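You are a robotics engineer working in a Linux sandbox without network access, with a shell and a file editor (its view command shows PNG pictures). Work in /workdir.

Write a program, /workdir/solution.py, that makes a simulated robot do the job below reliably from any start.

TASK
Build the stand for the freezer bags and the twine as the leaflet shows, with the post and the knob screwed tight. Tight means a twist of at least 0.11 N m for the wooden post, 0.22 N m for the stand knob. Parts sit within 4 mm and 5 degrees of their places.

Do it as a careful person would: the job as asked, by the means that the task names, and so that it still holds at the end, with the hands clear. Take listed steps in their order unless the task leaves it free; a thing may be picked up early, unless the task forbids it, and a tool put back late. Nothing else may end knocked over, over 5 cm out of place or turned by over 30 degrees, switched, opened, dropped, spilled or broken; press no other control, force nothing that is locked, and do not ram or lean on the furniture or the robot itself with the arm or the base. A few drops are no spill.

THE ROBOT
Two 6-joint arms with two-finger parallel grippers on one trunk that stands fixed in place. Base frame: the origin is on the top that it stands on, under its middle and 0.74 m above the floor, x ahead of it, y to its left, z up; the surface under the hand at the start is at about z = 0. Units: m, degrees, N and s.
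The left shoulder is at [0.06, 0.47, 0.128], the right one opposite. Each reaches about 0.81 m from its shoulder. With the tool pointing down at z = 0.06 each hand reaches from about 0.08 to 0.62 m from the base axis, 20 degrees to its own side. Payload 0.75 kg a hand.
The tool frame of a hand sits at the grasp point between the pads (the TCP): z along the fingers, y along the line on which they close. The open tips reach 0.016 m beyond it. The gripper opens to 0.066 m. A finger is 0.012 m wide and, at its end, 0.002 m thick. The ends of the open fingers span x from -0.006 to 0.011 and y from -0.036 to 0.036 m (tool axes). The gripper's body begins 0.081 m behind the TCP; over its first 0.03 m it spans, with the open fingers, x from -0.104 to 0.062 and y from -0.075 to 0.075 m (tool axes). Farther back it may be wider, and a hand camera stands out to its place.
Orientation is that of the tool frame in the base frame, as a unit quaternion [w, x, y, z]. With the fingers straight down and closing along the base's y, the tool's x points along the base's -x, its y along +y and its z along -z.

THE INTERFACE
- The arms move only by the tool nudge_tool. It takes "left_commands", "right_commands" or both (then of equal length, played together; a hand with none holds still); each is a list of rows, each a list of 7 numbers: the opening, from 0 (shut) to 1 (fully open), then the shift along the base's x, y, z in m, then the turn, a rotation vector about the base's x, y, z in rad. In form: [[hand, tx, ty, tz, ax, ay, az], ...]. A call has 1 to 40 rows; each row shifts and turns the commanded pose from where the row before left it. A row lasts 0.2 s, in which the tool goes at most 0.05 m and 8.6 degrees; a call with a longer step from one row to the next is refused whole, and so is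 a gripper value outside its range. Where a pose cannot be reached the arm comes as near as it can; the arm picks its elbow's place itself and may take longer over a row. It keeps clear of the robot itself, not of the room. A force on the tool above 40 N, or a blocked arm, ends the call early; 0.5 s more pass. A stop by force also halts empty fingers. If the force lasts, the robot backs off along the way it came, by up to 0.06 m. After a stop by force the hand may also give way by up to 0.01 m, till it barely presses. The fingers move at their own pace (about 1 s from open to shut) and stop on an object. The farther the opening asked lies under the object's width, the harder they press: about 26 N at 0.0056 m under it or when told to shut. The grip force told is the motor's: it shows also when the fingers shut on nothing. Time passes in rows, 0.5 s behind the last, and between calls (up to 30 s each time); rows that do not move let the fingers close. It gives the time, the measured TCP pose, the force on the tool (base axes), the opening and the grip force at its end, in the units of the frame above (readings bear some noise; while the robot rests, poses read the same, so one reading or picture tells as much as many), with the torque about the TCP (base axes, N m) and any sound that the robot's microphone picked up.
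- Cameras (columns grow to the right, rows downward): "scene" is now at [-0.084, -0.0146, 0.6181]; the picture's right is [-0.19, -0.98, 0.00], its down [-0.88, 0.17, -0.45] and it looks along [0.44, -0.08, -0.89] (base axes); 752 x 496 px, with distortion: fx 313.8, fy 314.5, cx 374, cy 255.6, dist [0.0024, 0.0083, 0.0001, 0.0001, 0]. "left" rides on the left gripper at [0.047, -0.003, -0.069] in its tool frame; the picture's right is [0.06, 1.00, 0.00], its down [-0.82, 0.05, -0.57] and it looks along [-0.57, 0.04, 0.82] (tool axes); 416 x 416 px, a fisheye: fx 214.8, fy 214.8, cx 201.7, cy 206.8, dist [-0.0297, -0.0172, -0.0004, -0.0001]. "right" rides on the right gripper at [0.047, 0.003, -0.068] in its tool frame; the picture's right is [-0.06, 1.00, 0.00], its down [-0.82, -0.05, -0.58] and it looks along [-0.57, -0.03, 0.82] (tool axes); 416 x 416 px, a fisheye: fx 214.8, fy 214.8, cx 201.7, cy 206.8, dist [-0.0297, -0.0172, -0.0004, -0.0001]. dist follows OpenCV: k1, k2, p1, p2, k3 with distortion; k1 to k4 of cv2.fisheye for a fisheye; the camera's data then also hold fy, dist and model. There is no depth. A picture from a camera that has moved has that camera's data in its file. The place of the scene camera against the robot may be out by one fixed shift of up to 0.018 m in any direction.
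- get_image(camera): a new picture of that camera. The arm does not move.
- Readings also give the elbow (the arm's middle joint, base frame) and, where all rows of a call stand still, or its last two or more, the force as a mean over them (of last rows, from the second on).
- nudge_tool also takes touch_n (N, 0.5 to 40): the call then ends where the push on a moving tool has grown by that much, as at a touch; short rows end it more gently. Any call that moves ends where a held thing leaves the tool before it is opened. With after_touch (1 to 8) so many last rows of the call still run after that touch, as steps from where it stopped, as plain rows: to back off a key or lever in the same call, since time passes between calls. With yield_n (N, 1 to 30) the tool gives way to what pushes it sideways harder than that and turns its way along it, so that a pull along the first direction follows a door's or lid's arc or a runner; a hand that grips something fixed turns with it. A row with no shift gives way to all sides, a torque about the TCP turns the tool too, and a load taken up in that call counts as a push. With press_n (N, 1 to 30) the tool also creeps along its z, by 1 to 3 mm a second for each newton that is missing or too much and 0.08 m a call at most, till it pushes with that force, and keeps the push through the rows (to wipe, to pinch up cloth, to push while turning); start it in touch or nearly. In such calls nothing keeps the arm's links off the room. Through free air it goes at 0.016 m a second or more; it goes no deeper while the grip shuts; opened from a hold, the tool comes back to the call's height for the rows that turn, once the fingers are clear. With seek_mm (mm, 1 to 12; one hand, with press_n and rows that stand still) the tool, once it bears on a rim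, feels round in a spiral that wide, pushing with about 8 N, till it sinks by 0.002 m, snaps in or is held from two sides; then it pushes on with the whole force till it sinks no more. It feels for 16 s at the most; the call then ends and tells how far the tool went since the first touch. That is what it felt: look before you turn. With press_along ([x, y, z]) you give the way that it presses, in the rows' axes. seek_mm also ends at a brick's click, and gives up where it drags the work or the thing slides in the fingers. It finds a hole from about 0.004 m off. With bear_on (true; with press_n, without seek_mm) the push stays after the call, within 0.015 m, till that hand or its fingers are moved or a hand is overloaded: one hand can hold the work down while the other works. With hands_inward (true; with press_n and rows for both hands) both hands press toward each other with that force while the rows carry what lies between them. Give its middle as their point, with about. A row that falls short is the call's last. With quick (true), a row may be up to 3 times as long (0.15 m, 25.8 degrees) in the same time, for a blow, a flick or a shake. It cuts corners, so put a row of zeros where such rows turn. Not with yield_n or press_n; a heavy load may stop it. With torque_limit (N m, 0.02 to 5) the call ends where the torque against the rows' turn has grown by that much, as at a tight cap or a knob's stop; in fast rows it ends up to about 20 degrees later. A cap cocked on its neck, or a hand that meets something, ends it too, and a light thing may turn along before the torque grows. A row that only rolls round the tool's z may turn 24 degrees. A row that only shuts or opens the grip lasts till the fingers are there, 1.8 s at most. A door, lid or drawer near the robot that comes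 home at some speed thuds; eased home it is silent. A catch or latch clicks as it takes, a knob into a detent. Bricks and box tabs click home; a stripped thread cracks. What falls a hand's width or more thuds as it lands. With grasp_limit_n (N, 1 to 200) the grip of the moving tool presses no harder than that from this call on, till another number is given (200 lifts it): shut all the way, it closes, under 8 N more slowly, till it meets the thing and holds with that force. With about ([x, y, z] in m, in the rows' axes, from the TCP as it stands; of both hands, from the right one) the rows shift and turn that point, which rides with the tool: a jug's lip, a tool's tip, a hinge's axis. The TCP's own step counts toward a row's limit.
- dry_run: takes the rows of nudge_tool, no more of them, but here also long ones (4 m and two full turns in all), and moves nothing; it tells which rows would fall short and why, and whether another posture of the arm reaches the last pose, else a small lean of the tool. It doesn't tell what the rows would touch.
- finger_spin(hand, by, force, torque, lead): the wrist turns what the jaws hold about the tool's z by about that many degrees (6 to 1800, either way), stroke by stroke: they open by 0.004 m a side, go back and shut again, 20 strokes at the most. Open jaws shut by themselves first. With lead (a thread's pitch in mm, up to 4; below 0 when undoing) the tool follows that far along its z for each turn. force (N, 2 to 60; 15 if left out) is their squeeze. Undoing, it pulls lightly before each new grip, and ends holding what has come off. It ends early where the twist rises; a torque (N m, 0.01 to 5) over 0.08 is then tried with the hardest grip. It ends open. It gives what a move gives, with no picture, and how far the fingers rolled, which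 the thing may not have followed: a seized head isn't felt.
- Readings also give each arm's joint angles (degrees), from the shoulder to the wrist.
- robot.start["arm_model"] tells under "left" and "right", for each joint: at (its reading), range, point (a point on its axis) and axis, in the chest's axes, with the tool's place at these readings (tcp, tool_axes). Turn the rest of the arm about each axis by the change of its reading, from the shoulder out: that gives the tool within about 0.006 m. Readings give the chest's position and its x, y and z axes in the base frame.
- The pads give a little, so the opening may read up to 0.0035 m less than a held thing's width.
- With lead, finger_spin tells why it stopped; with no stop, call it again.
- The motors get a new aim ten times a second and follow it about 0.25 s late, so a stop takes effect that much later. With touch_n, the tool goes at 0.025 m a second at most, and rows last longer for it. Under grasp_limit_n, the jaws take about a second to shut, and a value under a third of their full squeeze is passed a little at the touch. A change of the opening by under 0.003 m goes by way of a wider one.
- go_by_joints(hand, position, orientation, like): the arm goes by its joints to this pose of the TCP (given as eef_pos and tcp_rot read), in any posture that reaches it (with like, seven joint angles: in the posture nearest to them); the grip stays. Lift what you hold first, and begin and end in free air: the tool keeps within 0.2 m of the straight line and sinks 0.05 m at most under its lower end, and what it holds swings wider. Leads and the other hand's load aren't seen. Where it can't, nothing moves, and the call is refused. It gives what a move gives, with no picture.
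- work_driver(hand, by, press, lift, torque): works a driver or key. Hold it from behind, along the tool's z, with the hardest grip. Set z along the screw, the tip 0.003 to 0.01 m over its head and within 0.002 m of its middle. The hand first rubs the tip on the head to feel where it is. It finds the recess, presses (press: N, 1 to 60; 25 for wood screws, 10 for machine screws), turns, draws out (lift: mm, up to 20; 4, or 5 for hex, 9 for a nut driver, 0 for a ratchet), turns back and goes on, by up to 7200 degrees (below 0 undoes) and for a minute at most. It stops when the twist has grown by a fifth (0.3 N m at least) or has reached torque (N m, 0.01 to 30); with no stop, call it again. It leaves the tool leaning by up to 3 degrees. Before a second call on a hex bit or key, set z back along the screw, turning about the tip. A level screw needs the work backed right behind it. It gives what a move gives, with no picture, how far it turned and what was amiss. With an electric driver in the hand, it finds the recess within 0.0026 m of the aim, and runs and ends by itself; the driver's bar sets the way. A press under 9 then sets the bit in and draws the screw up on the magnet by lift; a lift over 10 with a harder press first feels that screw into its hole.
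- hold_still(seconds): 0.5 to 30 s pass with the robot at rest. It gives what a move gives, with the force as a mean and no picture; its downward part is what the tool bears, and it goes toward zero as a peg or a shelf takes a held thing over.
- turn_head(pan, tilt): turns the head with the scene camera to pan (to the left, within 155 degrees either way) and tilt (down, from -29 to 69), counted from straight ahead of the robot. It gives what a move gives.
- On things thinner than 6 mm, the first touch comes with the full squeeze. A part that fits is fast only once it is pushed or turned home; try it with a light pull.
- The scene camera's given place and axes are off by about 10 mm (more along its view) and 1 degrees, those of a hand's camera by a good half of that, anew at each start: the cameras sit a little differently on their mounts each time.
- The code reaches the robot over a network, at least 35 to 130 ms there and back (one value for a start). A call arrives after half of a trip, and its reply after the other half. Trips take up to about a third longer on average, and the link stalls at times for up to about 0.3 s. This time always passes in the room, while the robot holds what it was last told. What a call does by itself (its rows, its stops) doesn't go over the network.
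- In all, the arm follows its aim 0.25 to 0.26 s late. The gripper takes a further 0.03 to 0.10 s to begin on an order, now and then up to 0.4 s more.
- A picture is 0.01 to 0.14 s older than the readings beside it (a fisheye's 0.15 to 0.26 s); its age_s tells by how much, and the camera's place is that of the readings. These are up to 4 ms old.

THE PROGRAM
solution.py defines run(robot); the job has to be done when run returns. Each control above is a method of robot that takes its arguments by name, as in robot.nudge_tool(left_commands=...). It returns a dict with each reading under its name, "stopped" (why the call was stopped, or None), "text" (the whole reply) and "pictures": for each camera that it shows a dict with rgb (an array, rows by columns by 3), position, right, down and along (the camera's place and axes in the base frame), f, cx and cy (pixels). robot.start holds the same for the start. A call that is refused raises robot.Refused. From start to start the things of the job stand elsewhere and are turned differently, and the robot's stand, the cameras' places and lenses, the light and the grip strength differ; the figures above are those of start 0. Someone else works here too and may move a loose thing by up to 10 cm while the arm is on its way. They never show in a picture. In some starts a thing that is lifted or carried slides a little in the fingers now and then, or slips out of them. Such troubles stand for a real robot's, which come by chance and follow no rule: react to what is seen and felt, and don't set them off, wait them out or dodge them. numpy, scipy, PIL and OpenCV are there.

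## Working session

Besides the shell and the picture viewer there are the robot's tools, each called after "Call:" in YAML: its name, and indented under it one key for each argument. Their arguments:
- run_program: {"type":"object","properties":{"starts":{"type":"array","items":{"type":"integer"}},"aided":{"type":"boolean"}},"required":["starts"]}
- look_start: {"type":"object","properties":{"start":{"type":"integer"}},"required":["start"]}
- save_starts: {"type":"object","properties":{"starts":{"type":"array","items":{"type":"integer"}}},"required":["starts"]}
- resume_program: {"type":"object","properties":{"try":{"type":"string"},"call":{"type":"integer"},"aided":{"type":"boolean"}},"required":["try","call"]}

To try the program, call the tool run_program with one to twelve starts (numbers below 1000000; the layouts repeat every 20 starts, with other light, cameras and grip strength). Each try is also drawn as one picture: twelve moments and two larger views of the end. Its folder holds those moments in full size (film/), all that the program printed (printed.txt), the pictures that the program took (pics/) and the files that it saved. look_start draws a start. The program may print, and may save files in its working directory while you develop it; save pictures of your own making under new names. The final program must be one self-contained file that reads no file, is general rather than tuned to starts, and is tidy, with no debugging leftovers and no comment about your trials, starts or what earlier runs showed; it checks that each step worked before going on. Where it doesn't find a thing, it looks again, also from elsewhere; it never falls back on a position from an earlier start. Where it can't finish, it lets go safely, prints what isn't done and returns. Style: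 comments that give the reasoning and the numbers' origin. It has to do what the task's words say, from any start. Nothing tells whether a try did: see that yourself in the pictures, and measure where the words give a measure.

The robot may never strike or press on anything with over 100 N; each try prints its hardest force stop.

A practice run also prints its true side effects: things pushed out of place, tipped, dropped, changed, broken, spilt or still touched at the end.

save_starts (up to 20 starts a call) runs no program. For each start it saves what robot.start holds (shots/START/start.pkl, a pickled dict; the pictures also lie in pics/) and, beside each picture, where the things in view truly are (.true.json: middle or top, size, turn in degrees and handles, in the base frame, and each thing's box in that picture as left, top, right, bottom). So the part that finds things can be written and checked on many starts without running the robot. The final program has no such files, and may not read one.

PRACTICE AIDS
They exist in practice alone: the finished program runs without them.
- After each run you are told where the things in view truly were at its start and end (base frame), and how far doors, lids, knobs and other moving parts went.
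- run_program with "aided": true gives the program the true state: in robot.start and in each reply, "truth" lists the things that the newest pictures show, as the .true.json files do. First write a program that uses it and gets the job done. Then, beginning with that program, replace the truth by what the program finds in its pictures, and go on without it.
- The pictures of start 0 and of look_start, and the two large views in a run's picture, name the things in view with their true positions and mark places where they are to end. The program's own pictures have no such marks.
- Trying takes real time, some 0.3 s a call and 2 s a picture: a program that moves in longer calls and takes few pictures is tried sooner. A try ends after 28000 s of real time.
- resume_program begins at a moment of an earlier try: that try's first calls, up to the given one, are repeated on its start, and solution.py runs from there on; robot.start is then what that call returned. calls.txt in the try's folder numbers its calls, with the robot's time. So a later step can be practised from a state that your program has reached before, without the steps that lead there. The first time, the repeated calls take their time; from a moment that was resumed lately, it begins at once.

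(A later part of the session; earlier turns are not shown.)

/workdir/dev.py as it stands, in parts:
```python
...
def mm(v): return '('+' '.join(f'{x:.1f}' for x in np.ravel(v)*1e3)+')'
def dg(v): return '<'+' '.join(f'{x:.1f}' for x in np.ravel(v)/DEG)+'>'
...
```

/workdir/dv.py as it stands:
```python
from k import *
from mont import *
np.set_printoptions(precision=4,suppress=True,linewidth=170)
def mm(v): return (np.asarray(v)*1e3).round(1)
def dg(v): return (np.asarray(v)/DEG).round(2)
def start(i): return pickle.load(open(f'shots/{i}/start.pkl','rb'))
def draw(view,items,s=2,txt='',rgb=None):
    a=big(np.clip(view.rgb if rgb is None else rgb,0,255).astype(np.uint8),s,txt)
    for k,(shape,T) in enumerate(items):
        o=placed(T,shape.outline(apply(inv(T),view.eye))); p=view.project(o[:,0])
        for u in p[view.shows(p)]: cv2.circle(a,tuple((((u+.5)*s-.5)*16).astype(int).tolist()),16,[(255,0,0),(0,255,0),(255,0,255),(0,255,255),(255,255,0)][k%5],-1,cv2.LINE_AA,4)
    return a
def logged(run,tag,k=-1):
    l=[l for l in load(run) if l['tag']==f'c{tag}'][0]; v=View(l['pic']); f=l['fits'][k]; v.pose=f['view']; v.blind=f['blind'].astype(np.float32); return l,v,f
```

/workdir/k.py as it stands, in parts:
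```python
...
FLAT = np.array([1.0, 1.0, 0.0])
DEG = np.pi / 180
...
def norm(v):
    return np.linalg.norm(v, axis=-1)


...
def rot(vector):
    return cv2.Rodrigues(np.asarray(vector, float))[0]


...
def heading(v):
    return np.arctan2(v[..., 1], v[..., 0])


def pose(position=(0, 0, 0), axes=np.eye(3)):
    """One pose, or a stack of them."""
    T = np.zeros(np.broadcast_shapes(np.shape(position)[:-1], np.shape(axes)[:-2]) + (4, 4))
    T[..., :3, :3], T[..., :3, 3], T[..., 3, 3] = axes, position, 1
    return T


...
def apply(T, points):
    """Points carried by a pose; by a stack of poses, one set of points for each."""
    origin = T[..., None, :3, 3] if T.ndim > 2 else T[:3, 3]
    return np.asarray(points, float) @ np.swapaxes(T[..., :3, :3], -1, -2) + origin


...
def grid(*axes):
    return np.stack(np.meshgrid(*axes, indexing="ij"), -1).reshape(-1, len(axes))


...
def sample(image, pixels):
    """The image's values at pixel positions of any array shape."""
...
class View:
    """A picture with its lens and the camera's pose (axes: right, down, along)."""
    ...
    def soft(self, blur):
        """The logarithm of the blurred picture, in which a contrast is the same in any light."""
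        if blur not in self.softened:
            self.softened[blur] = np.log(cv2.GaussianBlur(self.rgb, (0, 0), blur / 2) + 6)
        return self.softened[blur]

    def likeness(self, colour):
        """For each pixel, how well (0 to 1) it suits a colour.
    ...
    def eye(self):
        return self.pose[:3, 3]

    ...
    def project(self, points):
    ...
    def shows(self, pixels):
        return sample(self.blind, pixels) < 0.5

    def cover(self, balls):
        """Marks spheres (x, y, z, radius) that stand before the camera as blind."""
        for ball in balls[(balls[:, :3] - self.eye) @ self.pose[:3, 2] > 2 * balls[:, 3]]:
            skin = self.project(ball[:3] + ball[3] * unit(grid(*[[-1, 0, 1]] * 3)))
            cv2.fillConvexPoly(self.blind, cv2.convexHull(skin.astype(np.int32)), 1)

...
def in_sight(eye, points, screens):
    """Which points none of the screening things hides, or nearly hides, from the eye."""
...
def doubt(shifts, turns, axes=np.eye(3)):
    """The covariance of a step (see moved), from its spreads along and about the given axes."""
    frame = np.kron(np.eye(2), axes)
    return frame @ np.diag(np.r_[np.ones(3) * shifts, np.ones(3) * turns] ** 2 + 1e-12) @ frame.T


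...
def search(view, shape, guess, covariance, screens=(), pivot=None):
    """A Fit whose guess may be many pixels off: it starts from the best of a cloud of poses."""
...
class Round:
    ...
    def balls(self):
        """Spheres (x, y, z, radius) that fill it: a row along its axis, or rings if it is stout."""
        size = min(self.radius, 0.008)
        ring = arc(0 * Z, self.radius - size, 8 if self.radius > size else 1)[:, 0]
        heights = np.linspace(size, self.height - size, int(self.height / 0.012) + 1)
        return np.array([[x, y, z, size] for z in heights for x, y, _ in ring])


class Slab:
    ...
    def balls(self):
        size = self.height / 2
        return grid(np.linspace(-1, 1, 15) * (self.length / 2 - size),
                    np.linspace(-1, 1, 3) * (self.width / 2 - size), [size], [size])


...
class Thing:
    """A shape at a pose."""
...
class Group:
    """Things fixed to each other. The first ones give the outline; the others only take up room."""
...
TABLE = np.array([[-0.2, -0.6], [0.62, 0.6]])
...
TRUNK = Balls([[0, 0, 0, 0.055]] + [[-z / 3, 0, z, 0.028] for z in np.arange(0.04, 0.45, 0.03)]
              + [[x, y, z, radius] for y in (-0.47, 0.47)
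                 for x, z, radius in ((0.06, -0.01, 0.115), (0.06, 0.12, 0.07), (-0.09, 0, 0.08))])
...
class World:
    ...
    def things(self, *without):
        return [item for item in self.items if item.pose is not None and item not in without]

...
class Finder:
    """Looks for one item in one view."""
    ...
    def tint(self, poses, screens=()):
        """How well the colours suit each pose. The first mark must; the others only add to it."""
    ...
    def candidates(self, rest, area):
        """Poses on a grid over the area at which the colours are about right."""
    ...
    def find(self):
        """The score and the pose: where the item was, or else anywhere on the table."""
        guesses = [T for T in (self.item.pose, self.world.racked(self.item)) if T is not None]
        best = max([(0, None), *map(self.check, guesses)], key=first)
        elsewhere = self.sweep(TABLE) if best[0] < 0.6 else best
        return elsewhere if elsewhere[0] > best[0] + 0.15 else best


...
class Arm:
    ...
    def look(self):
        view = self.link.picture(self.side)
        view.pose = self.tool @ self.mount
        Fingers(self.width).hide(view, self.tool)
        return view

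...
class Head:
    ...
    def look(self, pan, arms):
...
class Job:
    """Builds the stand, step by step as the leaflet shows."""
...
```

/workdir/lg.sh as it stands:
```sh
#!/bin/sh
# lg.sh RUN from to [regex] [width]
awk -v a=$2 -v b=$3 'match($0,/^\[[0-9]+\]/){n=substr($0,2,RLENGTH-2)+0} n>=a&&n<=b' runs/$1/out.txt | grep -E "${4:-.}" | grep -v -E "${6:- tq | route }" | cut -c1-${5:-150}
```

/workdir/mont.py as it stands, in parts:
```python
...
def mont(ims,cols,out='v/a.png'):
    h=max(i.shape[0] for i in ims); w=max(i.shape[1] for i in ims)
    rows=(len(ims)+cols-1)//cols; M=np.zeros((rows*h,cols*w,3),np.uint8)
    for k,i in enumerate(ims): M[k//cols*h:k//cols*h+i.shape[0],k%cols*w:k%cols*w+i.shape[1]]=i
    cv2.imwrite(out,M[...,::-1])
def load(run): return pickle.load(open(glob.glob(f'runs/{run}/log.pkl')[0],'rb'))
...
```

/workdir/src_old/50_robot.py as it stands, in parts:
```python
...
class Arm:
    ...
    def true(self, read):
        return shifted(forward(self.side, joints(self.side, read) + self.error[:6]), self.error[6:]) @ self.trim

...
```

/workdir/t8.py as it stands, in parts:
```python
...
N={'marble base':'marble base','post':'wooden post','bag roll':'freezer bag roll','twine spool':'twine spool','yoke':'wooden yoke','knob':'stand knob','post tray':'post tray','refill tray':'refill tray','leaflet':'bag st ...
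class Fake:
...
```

```bash
cd /workdir; ./lg.sh 031_start40 0 24 . 170 "xxx"; sed -n 1,24p runs/031_start40/calls.txt | cut -c1-200; echo; ./lg.sh 031_start59 0 24 . 170 xxx; echo; ./lg.sh 031_start57 440 520 . 170 xxx;  echo; ./lg.sh 031_start26 470 560 . 170
```

```text
[2]   route left 1 0.0s [-13. -24. 104.   0. 100. -13.]
[8]   route right 1 0.0s [ 13. -24. 104.   0. 100.  13.]
[12] == prepare t 13.7
[15]   find marble base 0.45 err(-265.7 -221.3 0.0) tilt0 z0.0 0.9s
[15]  sight head False 0.45:54 moved (0.0 0.0) err(-265.7 -221.3 0.0) tilt0 z0.0 trim (0.0 0.0 0.0) <0.0 0.0 0.0>
[15] survey base:346 roll:21 tray:27 tray:31 post:28 rod:27 rod:27 spoo:29 yoke:22 knob:29
[15]   route left 1 0.0s [-99.  59.  11.   0. 109. -90.]
[16]   KEY left hand out of reach, approached as far as the arm can : row 38 (row 38: the arm would meet the robot's body; short by 0.022 m and 0.0 degrees)
Trying again, since the robot refused go_by_joints: it found no way there; nothing moved
[17]   route left 1 0.0s [-13. -24. 104.   0. 100. -13.]
[21]  sight head False 0.46:56 moved (0.0 0.0) err(-265.7 -221.3 0.0) tilt0 z0.0 trim (0.0 0.0 0.0) <0.0 0.0 0.0>
[21]   find marble base 0.43 err(-265.1 -220.4 0.0) tilt0 z0.0 1.0s
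[21]  sight head False 0.48:57 moved (0.0 0.0) err(-265.1 -220.4 0.0) tilt0 z0.0 trim (0.0 0.0 0.0) <0.0 0.0 0.0>
[21] survey base:345 roll:21 tray:27 tray:26 post:28 rod:27 rod:27 spoo:29 yoke:22 knob:29
[21]   route left 1 0.0s [-99.  59.  11.   0. 109. -90.]
[22]   KEY left hand out of reach, approached as far as the arm can : row 38 (row 38: the arm would meet the robot's body; short by 0.023 m and 0.0 degrees)
Trying again, since the left arm stopped: left hand out of reach, approached as far as the arm can
[23]   route left 1 0.0s [-13. -24. 104.   0. 100. -13.]
1 0.8 s go_by_joints
2 1.9 s nudge_tool
3 4.0 s nudge_tool
4 4.8 s go_by_joints
5 5.8 s hold_still
6 5.9 s get_image
7 7.2 s go_by_joints
8 8.3 s nudge_tool
9 11.9 s nudge_tool
10 12.7 s go_by_joints
11 13.7 s hold_still
12 13.8 s get_image
13 15.4 s turn_head
14 16.5 s hold_still
15 16.5 s get_image
16 28.7 s nudge_tool
17 36.8 s nudge_tool
18 37.5 s go_by_joints
19 38.6 s hold_still
20 38.6 s get_image
21 48.5 s nudge_tool
22 49.3 s go_by_joints
23 57.2 s nudge_tool
24 58.0 s go_by_joints

[2]   route left 1 0.0s [-13. -24. 104.   0. 100. -13.]
[8]   route right 1 0.0s [ 13. -24. 104.   0. 100.  13.]
[12] == prepare t 15.6
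[15]   find marble base 0.41 err(328.6 -20.9 0.0) tilt0 z0.0 1.0s
[15]  sight head False 0.47:56 moved (0.0 0.0) err(328.6 -20.9 0.0) tilt0 z0.0 trim (0.0 0.0 0.0) <0.0 0.0 0.0>
[15] survey base:329 roll:21 tray:15 tray:25 post:15 rod:15 rod:14 spoo:21 yoke:24 knob:13
[15]   route left 1 0.0s [-45.  34.  45.   0. 101. -90.]
[18]  sight left False 0.00:0 moved (0.0 0.0) err(328.6 -20.9 0.0) tilt0 z0.0 trim (0.0 0.0 0.0) <0.0 0.0 0.0>
Trying again, since the base is not where it was
[18]   route left 1 0.0s [-13. -24. 104.   0. 100. -13.]
[22]  sight head False 0.00:0 moved (0.0 0.0) err(328.6 -20.9 0.0) tilt0 z0.0 trim (0.0 0.0 0.0) <0.0 0.0 0.0>
[22]   find marble base 0 None 1.0s
Trying again, since the base is nowhere to be seen
[24]  sight head False 0.00:0 moved (0.0 0.0) err(328.6 -20.9 0.0) tilt0 z0.0 trim (0.0 0.0 0.0) <0.0 0.0 0.0>
[24]   find marble base 0 None 1.1s
Trying again, since the base is nowhere to be seen

[445]  spot bag roll 0.88:90 moved (-0.1 0.0 -1.3) <-0.3 0.0> err(1.1 3.3 -1.6) tilt0 z0.0
[457]   glide True 3/0/1.4 3/3/0.8 3/3/0.3 3/3/1.3 5/4/0.5 7/7/1.2 10/10/1.1 9/9/0.6 F -4.6
[459]  load 0.83:74/0.84:75 w 0.046 slid (0.0 0.1 0.3) <0.2 -1.0 -0.1> err(1.4 2.2 -2.0) tilt0 z0.04
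[459]   route right 2 0.3s [76.  9. 70. -2. 71.  7.]
[460]   stopped: stopped in row 10 (right hand): the held thing left the tool; the commanded pose is now the measured one
Trying again, since the right arm stopped: stopped in row 10 (right hand): the held thing left the tool; the commanded pose is now the measured one
[462]   route right 1 0.0s [ 12. -24. 103.   1. 101.  14.]
[466]  sight head True 0.86:108 moved (0.0 0.0) err(-2.3 2.9 0.0) tilt0 z0.0 trim (0.1 -0.1 -0.1) <0.0 -0.0 0.0>
[466]   find bag roll 0.28 err(-67.9 75.5 45.0) tilt90 z-0.002 0.2s
[469]   find bag roll 0.4 err(-182.5 -210.9 41.0) tilt90 z-0.002 0.3s
[472]   find bag roll 0 None 0.2s
[475]   find bag roll 0.31 err(-212.0 -173.6 41.0) tilt90 z-0.002 0.3s
[478]   find bag roll 0 None 0.0s
[479]   route left 1 0.0s [-55.   5.  77.  -1. 109.  -1.]
[482]   route left 1 0.0s [-13. -24. 104.  -1. 100. -13.]
[484]   find bag roll 0.32 err(-45.1 156.1 45.0) tilt90 z-0.002 0.2s
[485]   route right 1 0.0s [ 54.   4.  77.   1. 111.   1.]
[488]   route right 1 0.0s [ 12. -24. 103.   1. 101.  14.]
[490]   find bag roll 0.34 err(-18.8 53.7 41.0) tilt90 z-0.002 0.3s
[490]   route left 1 0.0s [-15.   4.  77.  -1. 109.  -1.]
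[493]   route left 1 0.0s [-13. -24. 104.  -1. 100. -13.]
[495]   find bag roll 0 None 0.0s
[495]   route right 1 0.0s [ 14.   5.  77.   1. 111.   1.]
[498]   route right 1 0.0s [ 12. -24. 103.   1. 101.  14.]
[500]   find bag roll 0.48 err(4.2 -41.1 41.0) tilt90 z-0.002 0.2s
[500]   route left 1 0.0s [-95.   4.  77.  -1. 109.  -0.]
[503]   route left 1 0.0s [-13. -24. 104.  -1. 100. -13.]
[505]   find bag roll 0 None 0.2s
[505]   route right 1 0.0s [ 94.   4.  77.   1. 111.   1.]
[508]   route right 1 0.0s [ 12. -24. 103.   1. 101.  14.]
[510]   find bag roll 0.31 err(-66.2 84.3 45.0) tilt90 z-0.002 0.2s
[510] survey base:4 roll:41 tray:4 tray:7 spoo:5 yoke:5 knob:3
[510]   route right 1 0.0s [ 27.  -3. 112. -30.  81. 112.]
[513]  spot bag roll 0.16:17 moved (0.0 0.0 0.0) <0.0 0.0> err(4.2 -41.1 41.0) tilt90 z-0.002
Trying again, since the bag roll is not where it was
[513]   route right 1 0.0s [ 12. -24. 103.   1. 101.  14.]
[518]  sight head True 0.86:108 moved (0.1 0.0) err(-2.1 3.0 0.0) tilt0 z0.0 trim (0.0 0.0 -0.2) <0.0 -0.0 0.1>
[518]   find bag roll 0.26 err(74.9 453.2 41.0) tilt90 z-0.002 0.3s

[470]   glide True 12/14/0.7 12/12/0.8 12/13/0.4 12/12/0.7 12/12/1.0 12/12/0.6 9/8/0.3 5/5/0.8 3/4/0.4 2/2/1.0 F 1.0
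[475]  load 0.87:64/0.84:61 w 0.0467 slid (-0.0 0.2 -0.0) <0.1 0.4 -0.1> err(-0.6 -1.6 -2.0) tilt2 z0.036
[475]  sight left True 0.97:78 moved (-0.4 -0.2) err(-0.2 -0.7 0.0) tilt0 z0.0 trim (0.3 0.4 -0.2) <-0.0 0.0 -0.1>
[477]   glide True 3/3/1.4 3/3/0.8 F 2.1
[496]  sight left True 0.96:81 moved (0.1 -0.1) err(-0.1 -0.8 0.0) tilt0 z0.0 trim (-0.2 -0.0 -0.2) <-0.0 0.1 0.0>
[496]  spot bag roll 0.91:86 moved (0.2 4.6 0.1) <-0.0 -0.2> err(0.5 -0.6 0.1) tilt0 z0.026
[496]  inspect bag roll (4.5 1.0 0.1) true(4.1 1.9)
Trying again, since the bag roll does not sit right
[500]  sight head True 0.91:124 moved (0.1 -0.0) err(0.0 -0.8 0.0) tilt0 z0.0 trim (-0.0 -0.0 -0.2) <-0.0 0.0 -0.0>
[500] survey base:1 roll:5 tray:2 tray:3 spoo:3 yoke:1 knob:5
[502]  inspect bag roll False true(4.1 1.9)
[505]  sight left True 0.89:194 moved (0.4 0.2) err(0.4 -0.6 0.0) tilt0 z0.0 trim (0.2 -0.7 -0.1) <-0.1 -0.1 0.1>
[505]  spot bag roll 0.73:76 moved (-0.3 3.6 0.1) <0.1 -0.1> err(0.5 -1.5 0.1) tilt0 z0.026
[505]  inspect bag roll (3.4 1.2 0.1) true(4.1 1.9)
[509]  spot bag roll 0.89:88 moved (-0.1 1.4 2.2) <-0.2 0.2> err(0.3 -0.0 2.3) tilt0 z0.026
[521]  spot bag roll 0.86:85 moved (-0.3 0.2 -1.1) <-0.4 0.5> err(0.1 0.1 1.2) tilt0 z0.026
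[543]   glide True 12/12/2.2 12/11/1.0 12/14/1.4 12/14/1.5 12/13/2.0 12/14/0.9 12/11/0.5 12/12/0.7 12/11/0.3 12/12/0.2 F -4.6
[545]  load 0.86:74/0.86:74 w 0.0465 slid (-0.2 -0.2 1.0) <0.3 -0.0 -0.1> err(0.1 -0.3 0.4) tilt1 z0.198
[549]  load 0.84:72/0.81:69 w 0.0465 slid (-0.0 0.0 0.0) <-0.1 0.0 0.0> err(0.2 -0.2 0.6) tilt0 z0.198
[549]  sight left True 0.98:177 moved (0.5 0.2) err(0.9 -0.5 0.0) tilt0 z0.0 trim (-0.0 -0.7 0.1) <-0.2 0.2 0.0>
[553]   glide True 2/1/0.6 2/2/0.8 F -4.4
[555]  load 0.86:74/0.88:76 w 0.0465 slid (0.0 -0.0 0.0) <0.0 -0.1 -0.0> err(-0.6 0.2 0.7) tilt0 z0.2
[555]  sight left True 0.98:94 moved (0.1 -0.1) err(1.0 -0.5 0.0) tilt0 z0.0 trim (0.3 -0.2 0.3) <-0.1 0.0 0.1>
[559]   glide True 3/2/0.6 3/5/0.6 4/4/0.9 3/3/3.0 F 2.7
```

```bash
cd /workdir && cat show.py mont.py t8.py; python3 show.py 031_start40 1 2 raw 15 031_start59 15
```

```text
# show.py RUN scale cols [crop=x0,y0,x1,y1] [raw] tag...   (tag = call number; draws logged fits)
from mont import *
log=load(sys.argv[1]); s=float(sys.argv[2]); cols=int(sys.argv[3]); crop=None; raw=False; ims=[]
for a in sys.argv[4:]:
    if a.startswith('crop='): crop=[int(x) for x in a[5:].split(',')] if a[5:] else None; continue
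    if a=='raw': raw=not raw; continue
    if '_' in a: log=load(a); continue
    l=min(log,key=lambda l:abs(int(l['tag'][1:])-int(a))); a=l['tag'][1:]; im=big(l['pic']['rgb'],s)
    for k,f in enumerate([] if raw else l['fits']):
        for u in f['px']: cv2.circle(im,tuple((((u+.5)*s-.5)*16).astype(int).tolist()),14,[(255,0,0),(0,255,0),(255,0,255),(0,255,255),(255,255,0)][k%5],-1,cv2.LINE_AA,4)
    if crop: c=[int(x*s) for x in crop]; im=im[c[1]:c[3],c[0]:c[2]].copy()
    cv2.putText(im,a,(3,14),0,0.5,(255,255,0),1); ims.append(im)
mont(ims,cols)
import sys,pickle,cv2,numpy as np,glob
def mont(ims,cols,out='v/a.png'):
    h=max(i.shape[0] for i in ims); w=max(i.shape[1] for i in ims)
    rows=(len(ims)+cols-1)//cols; M=np.zeros((rows*h,cols*w,3),np.uint8)
    for k,i in enumerate(ims): M[k//cols*h:k//cols*h+i.shape[0],k%cols*w:k%cols*w+i.shape[1]]=i
    cv2.imwrite(out,M[...,::-1])
def load(run): return pickle.load(open(glob.glob(f'runs/{run}/log.pkl')[0],'rb'))
def big(a,s,txt=''):
    a=cv2.resize(np.ascontiguousarray(a),None,fx=s,fy=s,interpolation=cv2.INTER_CUBIC if s>1 else cv2.INTER_AREA)
    cv2.putText(a,txt,(3,14),0,0.5,(255,255,0),1); return a
if __name__=='__main__':
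    log=load(sys.argv[1]); s=float(sys.argv[2]); cols=int(sys.argv[3])
    idx=[int(a) for a in sys.argv[4:]] or range(len(log))
    ims=[]
    for i in idx:
        a=log[i]['pic']['rgb']
        if a.shape[1]>416: a=a[:416,168:584]
        ims.append(big(a,s,f"{i} {log[i]['cam']} {log[i]['tag']}"))
    mont(ims,cols)
# offline: survey + plan feasibility on the 20 logged surveys
from dv import *
import time
N={'marble base':'marble base','post':'wooden post','bag roll':'freezer bag roll','twine spool':'twine spool','yoke':'wooden yoke','knob':'stand knob','post tray':'post tray','refill tray':'refill tray','leaflet':'bag stand leaflet','rod':'pointed rod'}
class Fake:
    Refused=ZeroDivisionError
    def __init__(s,l): s.l=l; s.start=l['r']
    def hold_still(s,**k): return s.l['r']
    def turn_head(s,**k): raise Trouble('turn')
    def get_image(s,camera): return {'pictures':{camera:s.l['pic']}}
def surveyed(f):
    l=load(f[5:])[0]; J=Job(Fake(l)); Worker.withdraw=lambda s:None
    t=[t for t in l['truth'] if 'marble' in t['name']][0]; J.world.stand.pose=pose(np.array(t['centre'])*FLAT,rot(Z*(t['yaw']%180)*DEG))
    try: J.survey(J.world.stand)
    except Trouble as t: print(t)
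    return l,J
fs=sorted(glob.glob('runs/019_*')+glob.glob('runs/020_*'))
if len(sys.argv)>1: fs=[f for f in fs if f[-2:] in sys.argv[1:]]
if __name__=='__main__':
  ims=[]; keep={}
  for f in fs:
    t0=time.time(); l,J=surveyed(f); W=J.world; out=[]; v=J.head.look(0,J.arms); t0=time.time()-t0
    for it in W.items:
        T=it.pose
        if T is None: out.append(it.name+' NONE'); continue
        ts=[t for t in l['truth'] if t['name']==N[it.name]]; s=Finder(v,it,W).check(T)[0]
        e=min([norm((apply(T,Y*.0965) if it.name=='leaflet' else T[:3,3])[:2]-t['centre'][:2]) for t in ts]+[.999])
        y=(heading(T[:3,0])/DEG-ts[0]['yaw']+180)%360-180 if ts and it in W.trays else 0
        out.append(f"{it.name.split()[-1][:2]} {s*100:.0f} {e*1e3:.0f}".replace('999','-')+(f' Y{y:.0f}' if abs(y)>4 else ''))
    keep[f[-2:]]=[i.pose for i in W.items]
    print(f[-2:],'|'.join(out),f'{t0:.0f}s'); ims.append(draw(v,[(i.shape,i.pose) for i in W.things()],1,f[-2:],v.rgb+v.blind[...,None]*[50,0,0]))
  mont(ims[:2],2)
  if len(keep)==20: pickle.dump(keep,open('v/worlds.pkl','wb'))
```

View /workdir/v/a.png

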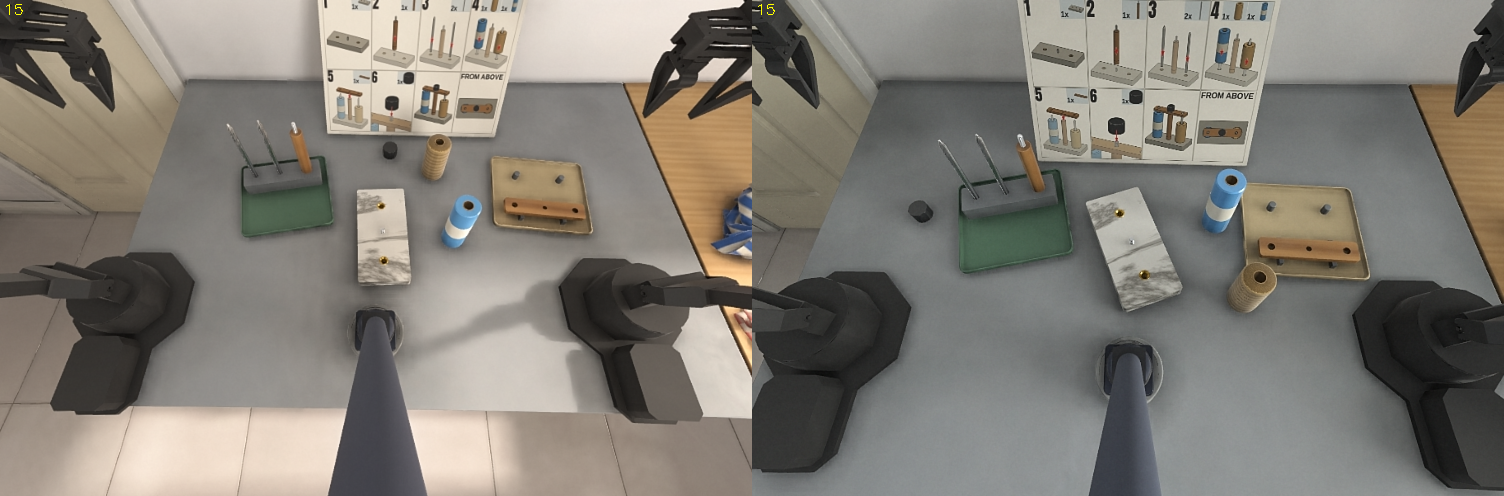

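Call:
save_starts:
  starts: [100,101,102,103,104,105,106,107,108,109,110,111,112,113,114,115,116,117,118,119]

```text
shots/100: start.pkl, pics/000_scene.true.json, pics/000_right.true.json, pics/000_left.true.json
shots/101: start.pkl, pics/000_scene.true.json, pics/000_right.true.json, pics/000_left.true.json
shots/102: start.pkl, pics/000_scene.true.json, pics/000_right.true.json, pics/000_left.true.json
shots/103: start.pkl, pics/000_scene.true.json, pics/000_right.true.json, pics/000_left.true.json
shots/104: start.pkl, pics/000_scene.true.json, pics/000_right.true.json, pics/000_left.true.json
shots/105: start.pkl, pics/000_scene.true.json, pics/000_right.true.json, pics/000_left.true.json
shots/106: start.pkl, pics/000_scene.true.json, pics/000_right.true.json, pics/000_left.true.json
shots/107: start.pkl, pics/000_scene.true.json, pics/000_right.true.json, pics/000_left.true.json
shots/108: start.pkl, pics/000_scene.true.json, pics/000_right.true.json, pics/000_left.true.json
shots/109: start.pkl, pics/000_scene.true.json, pics/000_right.true.json, pics/000_left.true.json
shots/110: start.pkl, pics/000_scene.true.json, pics/000_right.true.json, pics/000_left.true.json
shots/111: start.pkl, pics/000_scene.true.json, pics/000_right.true.json, pics/000_left.true.json
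shots/112: start.pkl, pics/000_scene.true.json, pics/000_right.true.json, pics/000_left.true.json
shots/113: start.pkl, pics/000_scene.true.json, pics/000_right.true.json, pics/000_left.true.json
shots/114: start.pkl, pics/000_scene.true.json, pics/000_right.true.json, pics/000_left.true.json
shots/115: start.pkl, pics/000_scene.true.json, pics/000_right.true.json, pics/000_left.true.json
shots/116: start.pkl, pics/000_scene.true.json, pics/000_right.true.json, pics/000_left.true.json
shots/117: start.pkl, pics/000_scene.true.json, pics/000_right.true.json, pics/000_left.true.json
shots/118: start.pkl, pics/000_scene.true.json, pics/000_right.true.json, pics/000_left.true.json
shots/119: start.pkl, pics/000_scene.true.json, pics/000_right.true.json, pics/000_left.true.json
```

Call:
save_starts:
  starts: [120,121,122,123,124,125,126,127,128,129,130,131,132,133,134,135,136,137,138,139]

```text
shots/120: start.pkl, pics/000_scene.true.json, pics/000_right.true.json, pics/000_left.true.json
shots/121: start.pkl, pics/000_scene.true.json, pics/000_right.true.json, pics/000_left.true.json
shots/122: start.pkl, pics/000_scene.true.json, pics/000_right.true.json, pics/000_left.true.json
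shots/123: start.pkl, pics/000_scene.true.json, pics/000_right.true.json, pics/000_left.true.json
shots/124: start.pkl, pics/000_scene.true.json, pics/000_right.true.json, pics/000_left.true.json
shots/125: start.pkl, pics/000_scene.true.json, pics/000_right.true.json, pics/000_left.true.json
shots/126: start.pkl, pics/000_scene.true.json, pics/000_right.true.json, pics/000_left.true.json
shots/127: start.pkl, pics/000_scene.true.json, pics/000_right.true.json, pics/000_left.true.json
shots/128: start.pkl, pics/000_scene.true.json, pics/000_right.true.json, pics/000_left.true.json
shots/129: start.pkl, pics/000_scene.true.json, pics/000_right.true.json, pics/000_left.true.json
shots/130: start.pkl, pics/000_scene.true.json, pics/000_right.true.json, pics/000_left.true.json
shots/131: start.pkl, pics/000_scene.true.json, pics/000_right.true.json, pics/000_left.true.json
shots/132: start.pkl, pics/000_scene.true.json, pics/000_right.true.json, pics/000_left.true.json
shots/133: start.pkl, pics/000_scene.true.json, pics/000_right.true.json, pics/000_left.true.json
shots/134: start.pkl, pics/000_scene.true.json, pics/000_right.true.json, pics/000_left.true.json
shots/135: start.pkl, pics/000_scene.true.json, pics/000_right.true.json, pics/000_left.true.json
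shots/136: start.pkl, pics/000_scene.true.json, pics/000_right.true.json, pics/000_left.true.json
shots/137: start.pkl, pics/000_scene.true.json, pics/000_right.true.json, pics/000_left.true.json
shots/138: start.pkl, pics/000_scene.true.json, pics/000_right.true.json, pics/000_left.true.json
shots/139: start.pkl, pics/000_scene.true.json, pics/000_right.true.json, pics/000_left.true.json
```

Call:
save_starts:
  starts: [140,141,142,143,144,145,146,147,148,149,150,151,152,153,154,155,156,157,158,159]

```text
shots/140: start.pkl, pics/000_scene.true.json, pics/000_right.true.json, pics/000_left.true.json
shots/141: start.pkl, pics/000_scene.true.json, pics/000_right.true.json, pics/000_left.true.json
shots/142: start.pkl, pics/000_scene.true.json, pics/000_right.true.json, pics/000_left.true.json
shots/143: start.pkl, pics/000_scene.true.json, pics/000_right.true.json, pics/000_left.true.json
shots/144: start.pkl, pics/000_scene.true.json, pics/000_right.true.json, pics/000_left.true.json
shots/145: start.pkl, pics/000_scene.true.json, pics/000_right.true.json, pics/000_left.true.json
shots/146: start.pkl, pics/000_scene.true.json, pics/000_right.true.json, pics/000_left.true.json
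shots/147: start.pkl, pics/000_scene.true.json, pics/000_right.true.json, pics/000_left.true.json
shots/148: start.pkl, pics/000_scene.true.json, pics/000_right.true.json, pics/000_left.true.json
shots/149: start.pkl, pics/000_scene.true.json, pics/000_right.true.json, pics/000_left.true.json
shots/150: start.pkl, pics/000_scene.true.json, pics/000_right.true.json, pics/000_left.true.json
shots/151: start.pkl, pics/000_scene.true.json, pics/000_right.true.json, pics/000_left.true.json
shots/152: start.pkl, pics/000_scene.true.json, pics/000_right.true.json, pics/000_left.true.json
shots/153: start.pkl, pics/000_scene.true.json, pics/000_right.true.json, pics/000_left.true.json
shots/154: start.pkl, pics/000_scene.true.json, pics/000_right.true.json, pics/000_left.true.json
shots/155: start.pkl, pics/000_scene.true.json, pics/000_right.true.json, pics/000_left.true.json
shots/156: start.pkl, pics/000_scene.true.json, pics/000_right.true.json, pics/000_left.true.json
shots/157: start.pkl, pics/000_scene.true.json, pics/000_right.true.json, pics/000_left.true.json
shots/158: start.pkl, pics/000_scene.true.json, pics/000_right.true.json, pics/000_left.true.json
shots/159: start.pkl, pics/000_scene.true.json, pics/000_right.true.json, pics/000_left.true.json
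```

Call:
save_starts:
  starts: [160,161,162,163,164,165,166,167,168,169,170,171,172,173,174,175,176,177,178,179]

```text
shots/160: start.pkl, pics/000_scene.true.json, pics/000_right.true.json, pics/000_left.true.json
shots/161: start.pkl, pics/000_scene.true.json, pics/000_right.true.json, pics/000_left.true.json
shots/162: start.pkl, pics/000_scene.true.json, pics/000_right.true.json, pics/000_left.true.json
shots/163: start.pkl, pics/000_scene.true.json, pics/000_right.true.json, pics/000_left.true.json
shots/164: start.pkl, pics/000_scene.true.json, pics/000_right.true.json, pics/000_left.true.json
shots/165: start.pkl, pics/000_scene.true.json, pics/000_right.true.json, pics/000_left.true.json
shots/166: start.pkl, pics/000_scene.true.json, pics/000_right.true.json, pics/000_left.true.json
shots/167: start.pkl, pics/000_scene.true.json, pics/000_right.true.json, pics/000_left.true.json
shots/168: start.pkl, pics/000_scene.true.json, pics/000_right.true.json, pics/000_left.true.json
shots/169: start.pkl, pics/000_scene.true.json, pics/000_right.true.json, pics/000_left.true.json
shots/170: start.pkl, pics/000_scene.true.json, pics/000_right.true.json, pics/000_left.true.json
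shots/171: start.pkl, pics/000_scene.true.json, pics/000_right.true.json, pics/000_left.true.json
shots/172: start.pkl, pics/000_scene.true.json, pics/000_right.true.json, pics/000_left.true.json
shots/173: start.pkl, pics/000_scene.true.json, pics/000_right.true.json, pics/000_left.true.json
shots/174: start.pkl, pics/000_scene.true.json, pics/000_right.true.json, pics/000_left.true.json
shots/175: start.pkl, pics/000_scene.true.json, pics/000_right.true.json, pics/000_left.true.json
shots/176: start.pkl, pics/000_scene.true.json, pics/000_right.true.json, pics/000_left.true.json
shots/177: start.pkl, pics/000_scene.true.json, pics/000_right.true.json, pics/000_left.true.json
shots/178: start.pkl, pics/000_scene.true.json, pics/000_right.true.json, pics/000_left.true.json
shots/179: start.pkl, pics/000_scene.true.json, pics/000_right.true.json, pics/000_left.true.json
```

Call:
save_starts:
  starts: [180,181,182,183,184,185,186,187,188,189,190,191,192,193,194,195,196,197,198,199]

```text
shots/180: start.pkl, pics/000_scene.true.json, pics/000_right.true.json, pics/000_left.true.json
shots/181: start.pkl, pics/000_scene.true.json, pics/000_right.true.json, pics/000_left.true.json
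shots/182: start.pkl, pics/000_scene.true.json, pics/000_right.true.json, pics/000_left.true.json
shots/183: start.pkl, pics/000_scene.true.json, pics/000_right.true.json, pics/000_left.true.json
shots/184: start.pkl, pics/000_scene.true.json, pics/000_right.true.json, pics/000_left.true.json
shots/185: start.pkl, pics/000_scene.true.json, pics/000_right.true.json, pics/000_left.true.json
shots/186: start.pkl, pics/000_scene.true.json, pics/000_right.true.json, pics/000_left.true.json
shots/187: start.pkl, pics/000_scene.true.json, pics/000_right.true.json, pics/000_left.true.json
shots/188: start.pkl, pics/000_scene.true.json, pics/000_right.true.json, pics/000_left.true.json
shots/189: start.pkl, pics/000_scene.true.json, pics/000_right.true.json, pics/000_left.true.json
shots/190: start.pkl, pics/000_scene.true.json, pics/000_right.true.json, pics/000_left.true.json
shots/191: start.pkl, pics/000_scene.true.json, pics/000_right.true.json, pics/000_left.true.json
shots/192: start.pkl, pics/000_scene.true.json, pics/000_right.true.json, pics/000_left.true.json
shots/193: start.pkl, pics/000_scene.true.json, pics/000_right.true.json, pics/000_left.true.json
shots/194: start.pkl, pics/000_scene.true.json, pics/000_right.true.json, pics/000_left.true.json
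shots/195: start.pkl, pics/000_scene.true.json, pics/000_right.true.json, pics/000_left.true.json
shots/196: start.pkl, pics/000_scene.true.json, pics/000_right.true.json, pics/000_left.true.json
shots/197: start.pkl, pics/000_scene.true.json, pics/000_right.true.json, pics/000_left.true.json
shots/198: start.pkl, pics/000_scene.true.json, pics/000_right.true.json, pics/000_left.true.json
shots/199: start.pkl, pics/000_scene.true.json, pics/000_right.true.json, pics/000_left.true.json
```

```bash
cd /workdir; nproc; cat > t24.py <<'EOF'
from dv import *
import json,multiprocessing as mp
sys.argv=sys.argv[:1]
from t8 import N,Fake
cv2.setNumThreads(1)
def scene(i):
    s=start(i); tr=json.load(open(f'shots/{i}/pics/000_scene.true.json')); tr=tr if isinstance(tr,list) else tr['things']
    J=Job(Fake(dict(r=s))); v=View(s['pictures']['scene']); W=J.world
    v.cover(TRUNK.rows)
    for a in J.arms: v.cover(np.column_stack(a.balls(a.angles,a.width,links=(1,2))))
    T={}
    for it in W.items:
        ts=[t for t in tr if t['name']==N[it.name]]
        if ts and it.name!='rod':
            t=ts[0]; T[it]=pose(np.array(t['centre'])*FLAT+Z*(t['centre'][2]-it.shape.height/2 if isinstance(it,Part) else 0),rot(Z*t['yaw']*DEG))
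            if it.name=='leaflet': T[it]=T[it]@pose(-Y*.0965)
    return J,v,T
def one(i):
    J,v,T=scene(i); W=J.world; out={}
    for it in T: it.pose=T[it]
    G=Group([Thing(it.shape,T[it]) for it in T if it.name in('marble base','post tray','refill tray','bag roll','twine spool')])
    f=search(v,G,np.eye(4),doubt(.013,DEG),pivot=v.eye); v.pose=inv(f.pose)@v.pose
    if f.support<.5: return {}
    table=v.project(grid(np.arange(0,.5,.02),np.arange(-.45,.45,.02),[0])); table=table[v.shows(table)]
    r,g,b=cv2.split(v.soft(1)-np.median(sample(v.soft(1),table),0)); C=np.dstack([(r+g+b)/3,r-g,b-g])
    for it in T:
        for k,(c,p) in enumerate(it.marks):
            p=apply(T[it],p); px=v.project(p); ok=v.shows(px)&in_sight(v.eye,p,W.things(it))
            if ok.mean()>.6: out[it.name,k,c]=np.r_[np.median(sample(C,px[ok]),0),np.mean(sample(v.likeness(c),px[ok])),i]
    return out
IDS=list(range(20))+list(range(100,200))
if __name__=='__main__':
    R=mp.Pool().map(one,IDS)
    for key in sorted({k for r in R for k in r}):
        A=np.array([r[key] for r in R if key in r]); print(key,len(A)); print('    ',*[np.percentile(A[:,j],[0,5,50,95,100]).round(2) for j in range(3)],'like',np.sort(A[:,3])[:5].round(2))
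    P=np.array([start(i)[s+'_eef_pos'] for i in IDS for s in('left','right')]); print(P.min(0),P.max(0))
EOF
OMP_NUM_THREADS=1 python3 t24.py
```

```text
2
('bag roll', 0, ((-0.7, 0.7), (-0.8, -0.22), (0.1, 0.6))) 107
     [-0.62 -0.25 -0.05  0.21  0.47] [-0.5  -0.48 -0.45 -0.34 -0.02] [0.03 0.24 0.29 0.31 0.38] like [0.24 0.53 0.54 0.6  0.61]
('knob', 0, ((-3, -0.45), (-0.11, 0.08), (-0.06, 0.12))) 109
     [-0.93 -0.81 -0.67 -0.38 -0.29] [-0.05 -0.02 -0.    0.01  0.02] [-0.02 -0.    0.01  0.04  0.1 ] like [0.41 0.56 0.57 0.6  0.69]
('leaflet', 0, ((0.15, 2), (-0.08, 0.08), (-0.1, 0.08))) 78
     [-0.07  0.03  0.18  0.39  0.43] [-0.    0.    0.02  0.03  0.05] [-0.07 -0.06 -0.04 -0.02  0.03] like [0.31 0.44 0.51 0.52 0.54]
('marble base', 0, ((0.15, 2), (-0.08, 0.08), (-0.1, 0.08))) 120
     [0.32 0.36 0.43 0.48 0.56] [-0.06 -0.    0.01  0.03  0.04] [-0.04 -0.03 -0.02  0.    0.03] like [0.93 0.94 0.94 0.94 0.94]
('post', 0, ((-0.9, 0.3), (0.24, 0.5), (-0.7, -0.25))) 119
     [-0.67 -0.53 -0.37 -0.09  0.2 ] [0.29 0.3  0.31 0.34 0.38] [-0.53 -0.47 -0.45 -0.42 -0.41] like [1. 1. 1. 1. 1.]
('post tray', 0, ((-0.9, 0.2), (-0.5, -0.15), (-0.3, -0.06))) 119
     [-0.53 -0.39 -0.29 -0.2  -0.1 ] [-0.3  -0.27 -0.23 -0.2  -0.19] [-0.18 -0.17 -0.14 -0.12 -0.09] like [1. 1. 1. 1. 1.]
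('post tray', 1, ((-0.7, 0.3), (-0.08, 0.08), (-0.06, 0.1))) 119
     [-0.43 -0.32 -0.19 -0.07  0.01] [-0.05 -0.03 -0.02 -0.    0.01] [0.01 0.01 0.03 0.06 0.08] like [1. 1. 1. 1. 1.]
('refill tray', 0, ((-0.3, 0.6), (0.04, 0.17), (-0.33, -0.14))) 120
     [-0.13 -0.04  0.11  0.21  0.35] [0.08 0.09 0.11 0.13 0.15] [-0.26 -0.25 -0.22 -0.19 -0.17] like [0.78 0.78 0.78 0.87 0.9 ]
('refill tray', 1, ((-0.9, 0.3), (0.24, 0.5), (-0.7, -0.25))) 114
     [-0.42 -0.36 -0.22 -0.05  0.06] [0.24 0.28 0.31 0.34 0.36] [-0.43 -0.41 -0.37 -0.27 -0.22] like [0.64 0.85 0.89 0.92 1.  ]
('twine spool', 0, ((-0.7, 0.35), (0.1, 0.23), (-0.5, -0.2))) 112
     [-0.61 -0.48 -0.22 -0.01  0.09] [0.13 0.14 0.17 0.19 0.2 ] [-0.35 -0.35 -0.31 -0.25 -0.22] like [0.88 0.93 0.97 0.99 0.99]
('yoke', 0, ((-0.9, 0.3), (0.24, 0.5), (-0.7, -0.25))) 120
     [-0.39 -0.28 -0.14  0.04  0.14] [0.23 0.27 0.3  0.32 0.34] [-0.44 -0.41 -0.39 -0.28 -0.24] like [0.79 0.79 0.9  0.96 0.98]
[ 0.2709 -0.4702  0.203 ] [0.4373 0.7523 0.3459]
```

```bash
cd /workdir && cat > t25.py <<'EOF'
import sys; A=sys.argv[1:]; sys.argv=sys.argv[:1]
from t8 import *
ims=[]
for r in A:
    l=[l for l in load(r) if l['cam']=='scene'][0]; J=Job(Fake(l)); W=J.world; v=J.head.look(0,J.arms)
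    t=[t for t in l['truth'] if 'marble' in t['name']][0]; T=pose(np.array(t['centre'])*FLAT,rot(Z*(t['yaw']%180)*DEG))
    F=Finder(v,W.stand,W); ck=F.check
    def c(g):
        s,T2=ck(g); print('  check',mm(g[:2,3]-T[:2,3]),dg(heading(g[:3,0])-heading(T[:3,0])),round(s,2),'tint',F.tint(T2).round(2)); return s,T2
    F.check=c; print(r); F.find()
    p,m=F.candidates(np.eye(4),TABLE); near=norm(p[:,:2,3]-T[:2,3])<.03; print(len(p),'max',m.max(),'near',np.sort(m[near])[-5:],'rank',np.sum(m>=m[near].max()))
    f=search(v,W.stand.shape,T,doubt(.013,DEG),pivot=v.eye); print('true',f.support,F.tint(f.pose))
    ims.append(np.dstack([F.maps[0]*255]*3).astype(np.uint8))
mont(ims,2)
EOF
python3 t25.py 031_start40 031_start59
```

```text
031_start40
  check [388.3  17.5] 117.0 0.36 tint 1.0
  check [409.6  31.4] 75.0 0.31 tint 0.86
  check [-69.2 -65.4] 63.0 0.25 tint 1.0
  check [-271.  -220.8] 87.0 0.45 tint 1.0
  check [-274.2 -147.2] 93.0 0.24 tint 1.0
  check [-236.3 -221. ] 81.0 0.17 tint 1.0
  check [-222.6  -42.4] 75.0 0.15 tint 1.0
  check [-209.4 -229.8] -3.0 0.24 tint 1.0
122190 max 1.0364223718643188 near [0.9857 0.9881 0.9978 0.9983 1.007 ] rank 155
true 0.9504132231404959 0.9709998766581217
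031_start59
  check [376.6  15.8] 21.0 0.33 tint 0.98
  check [ 318.8 -169.5] 69.0 0.32 tint 0.91
  check [ 343.1 -119.8] 15.0 0.32 tint 1.0
  check [256.6  87.9] 69.0 0.35 tint 1.0
  check [ 360.8 -110.9] 15.0 0.3 tint 0.99
  check [321.5  19.7] -9.0 0.35 tint 0.89
  check [325.3 -22.1] 15.0 0.41 tint 1.0
  check [ 369.7 -186.1] 111.0 0.4 tint 0.95
167130 max 1.028804858525594 near [0.9685 0.9718 0.9765 0.978  0.9946] rank 9518
true 0.9294117647058824 0.960683266321818
```

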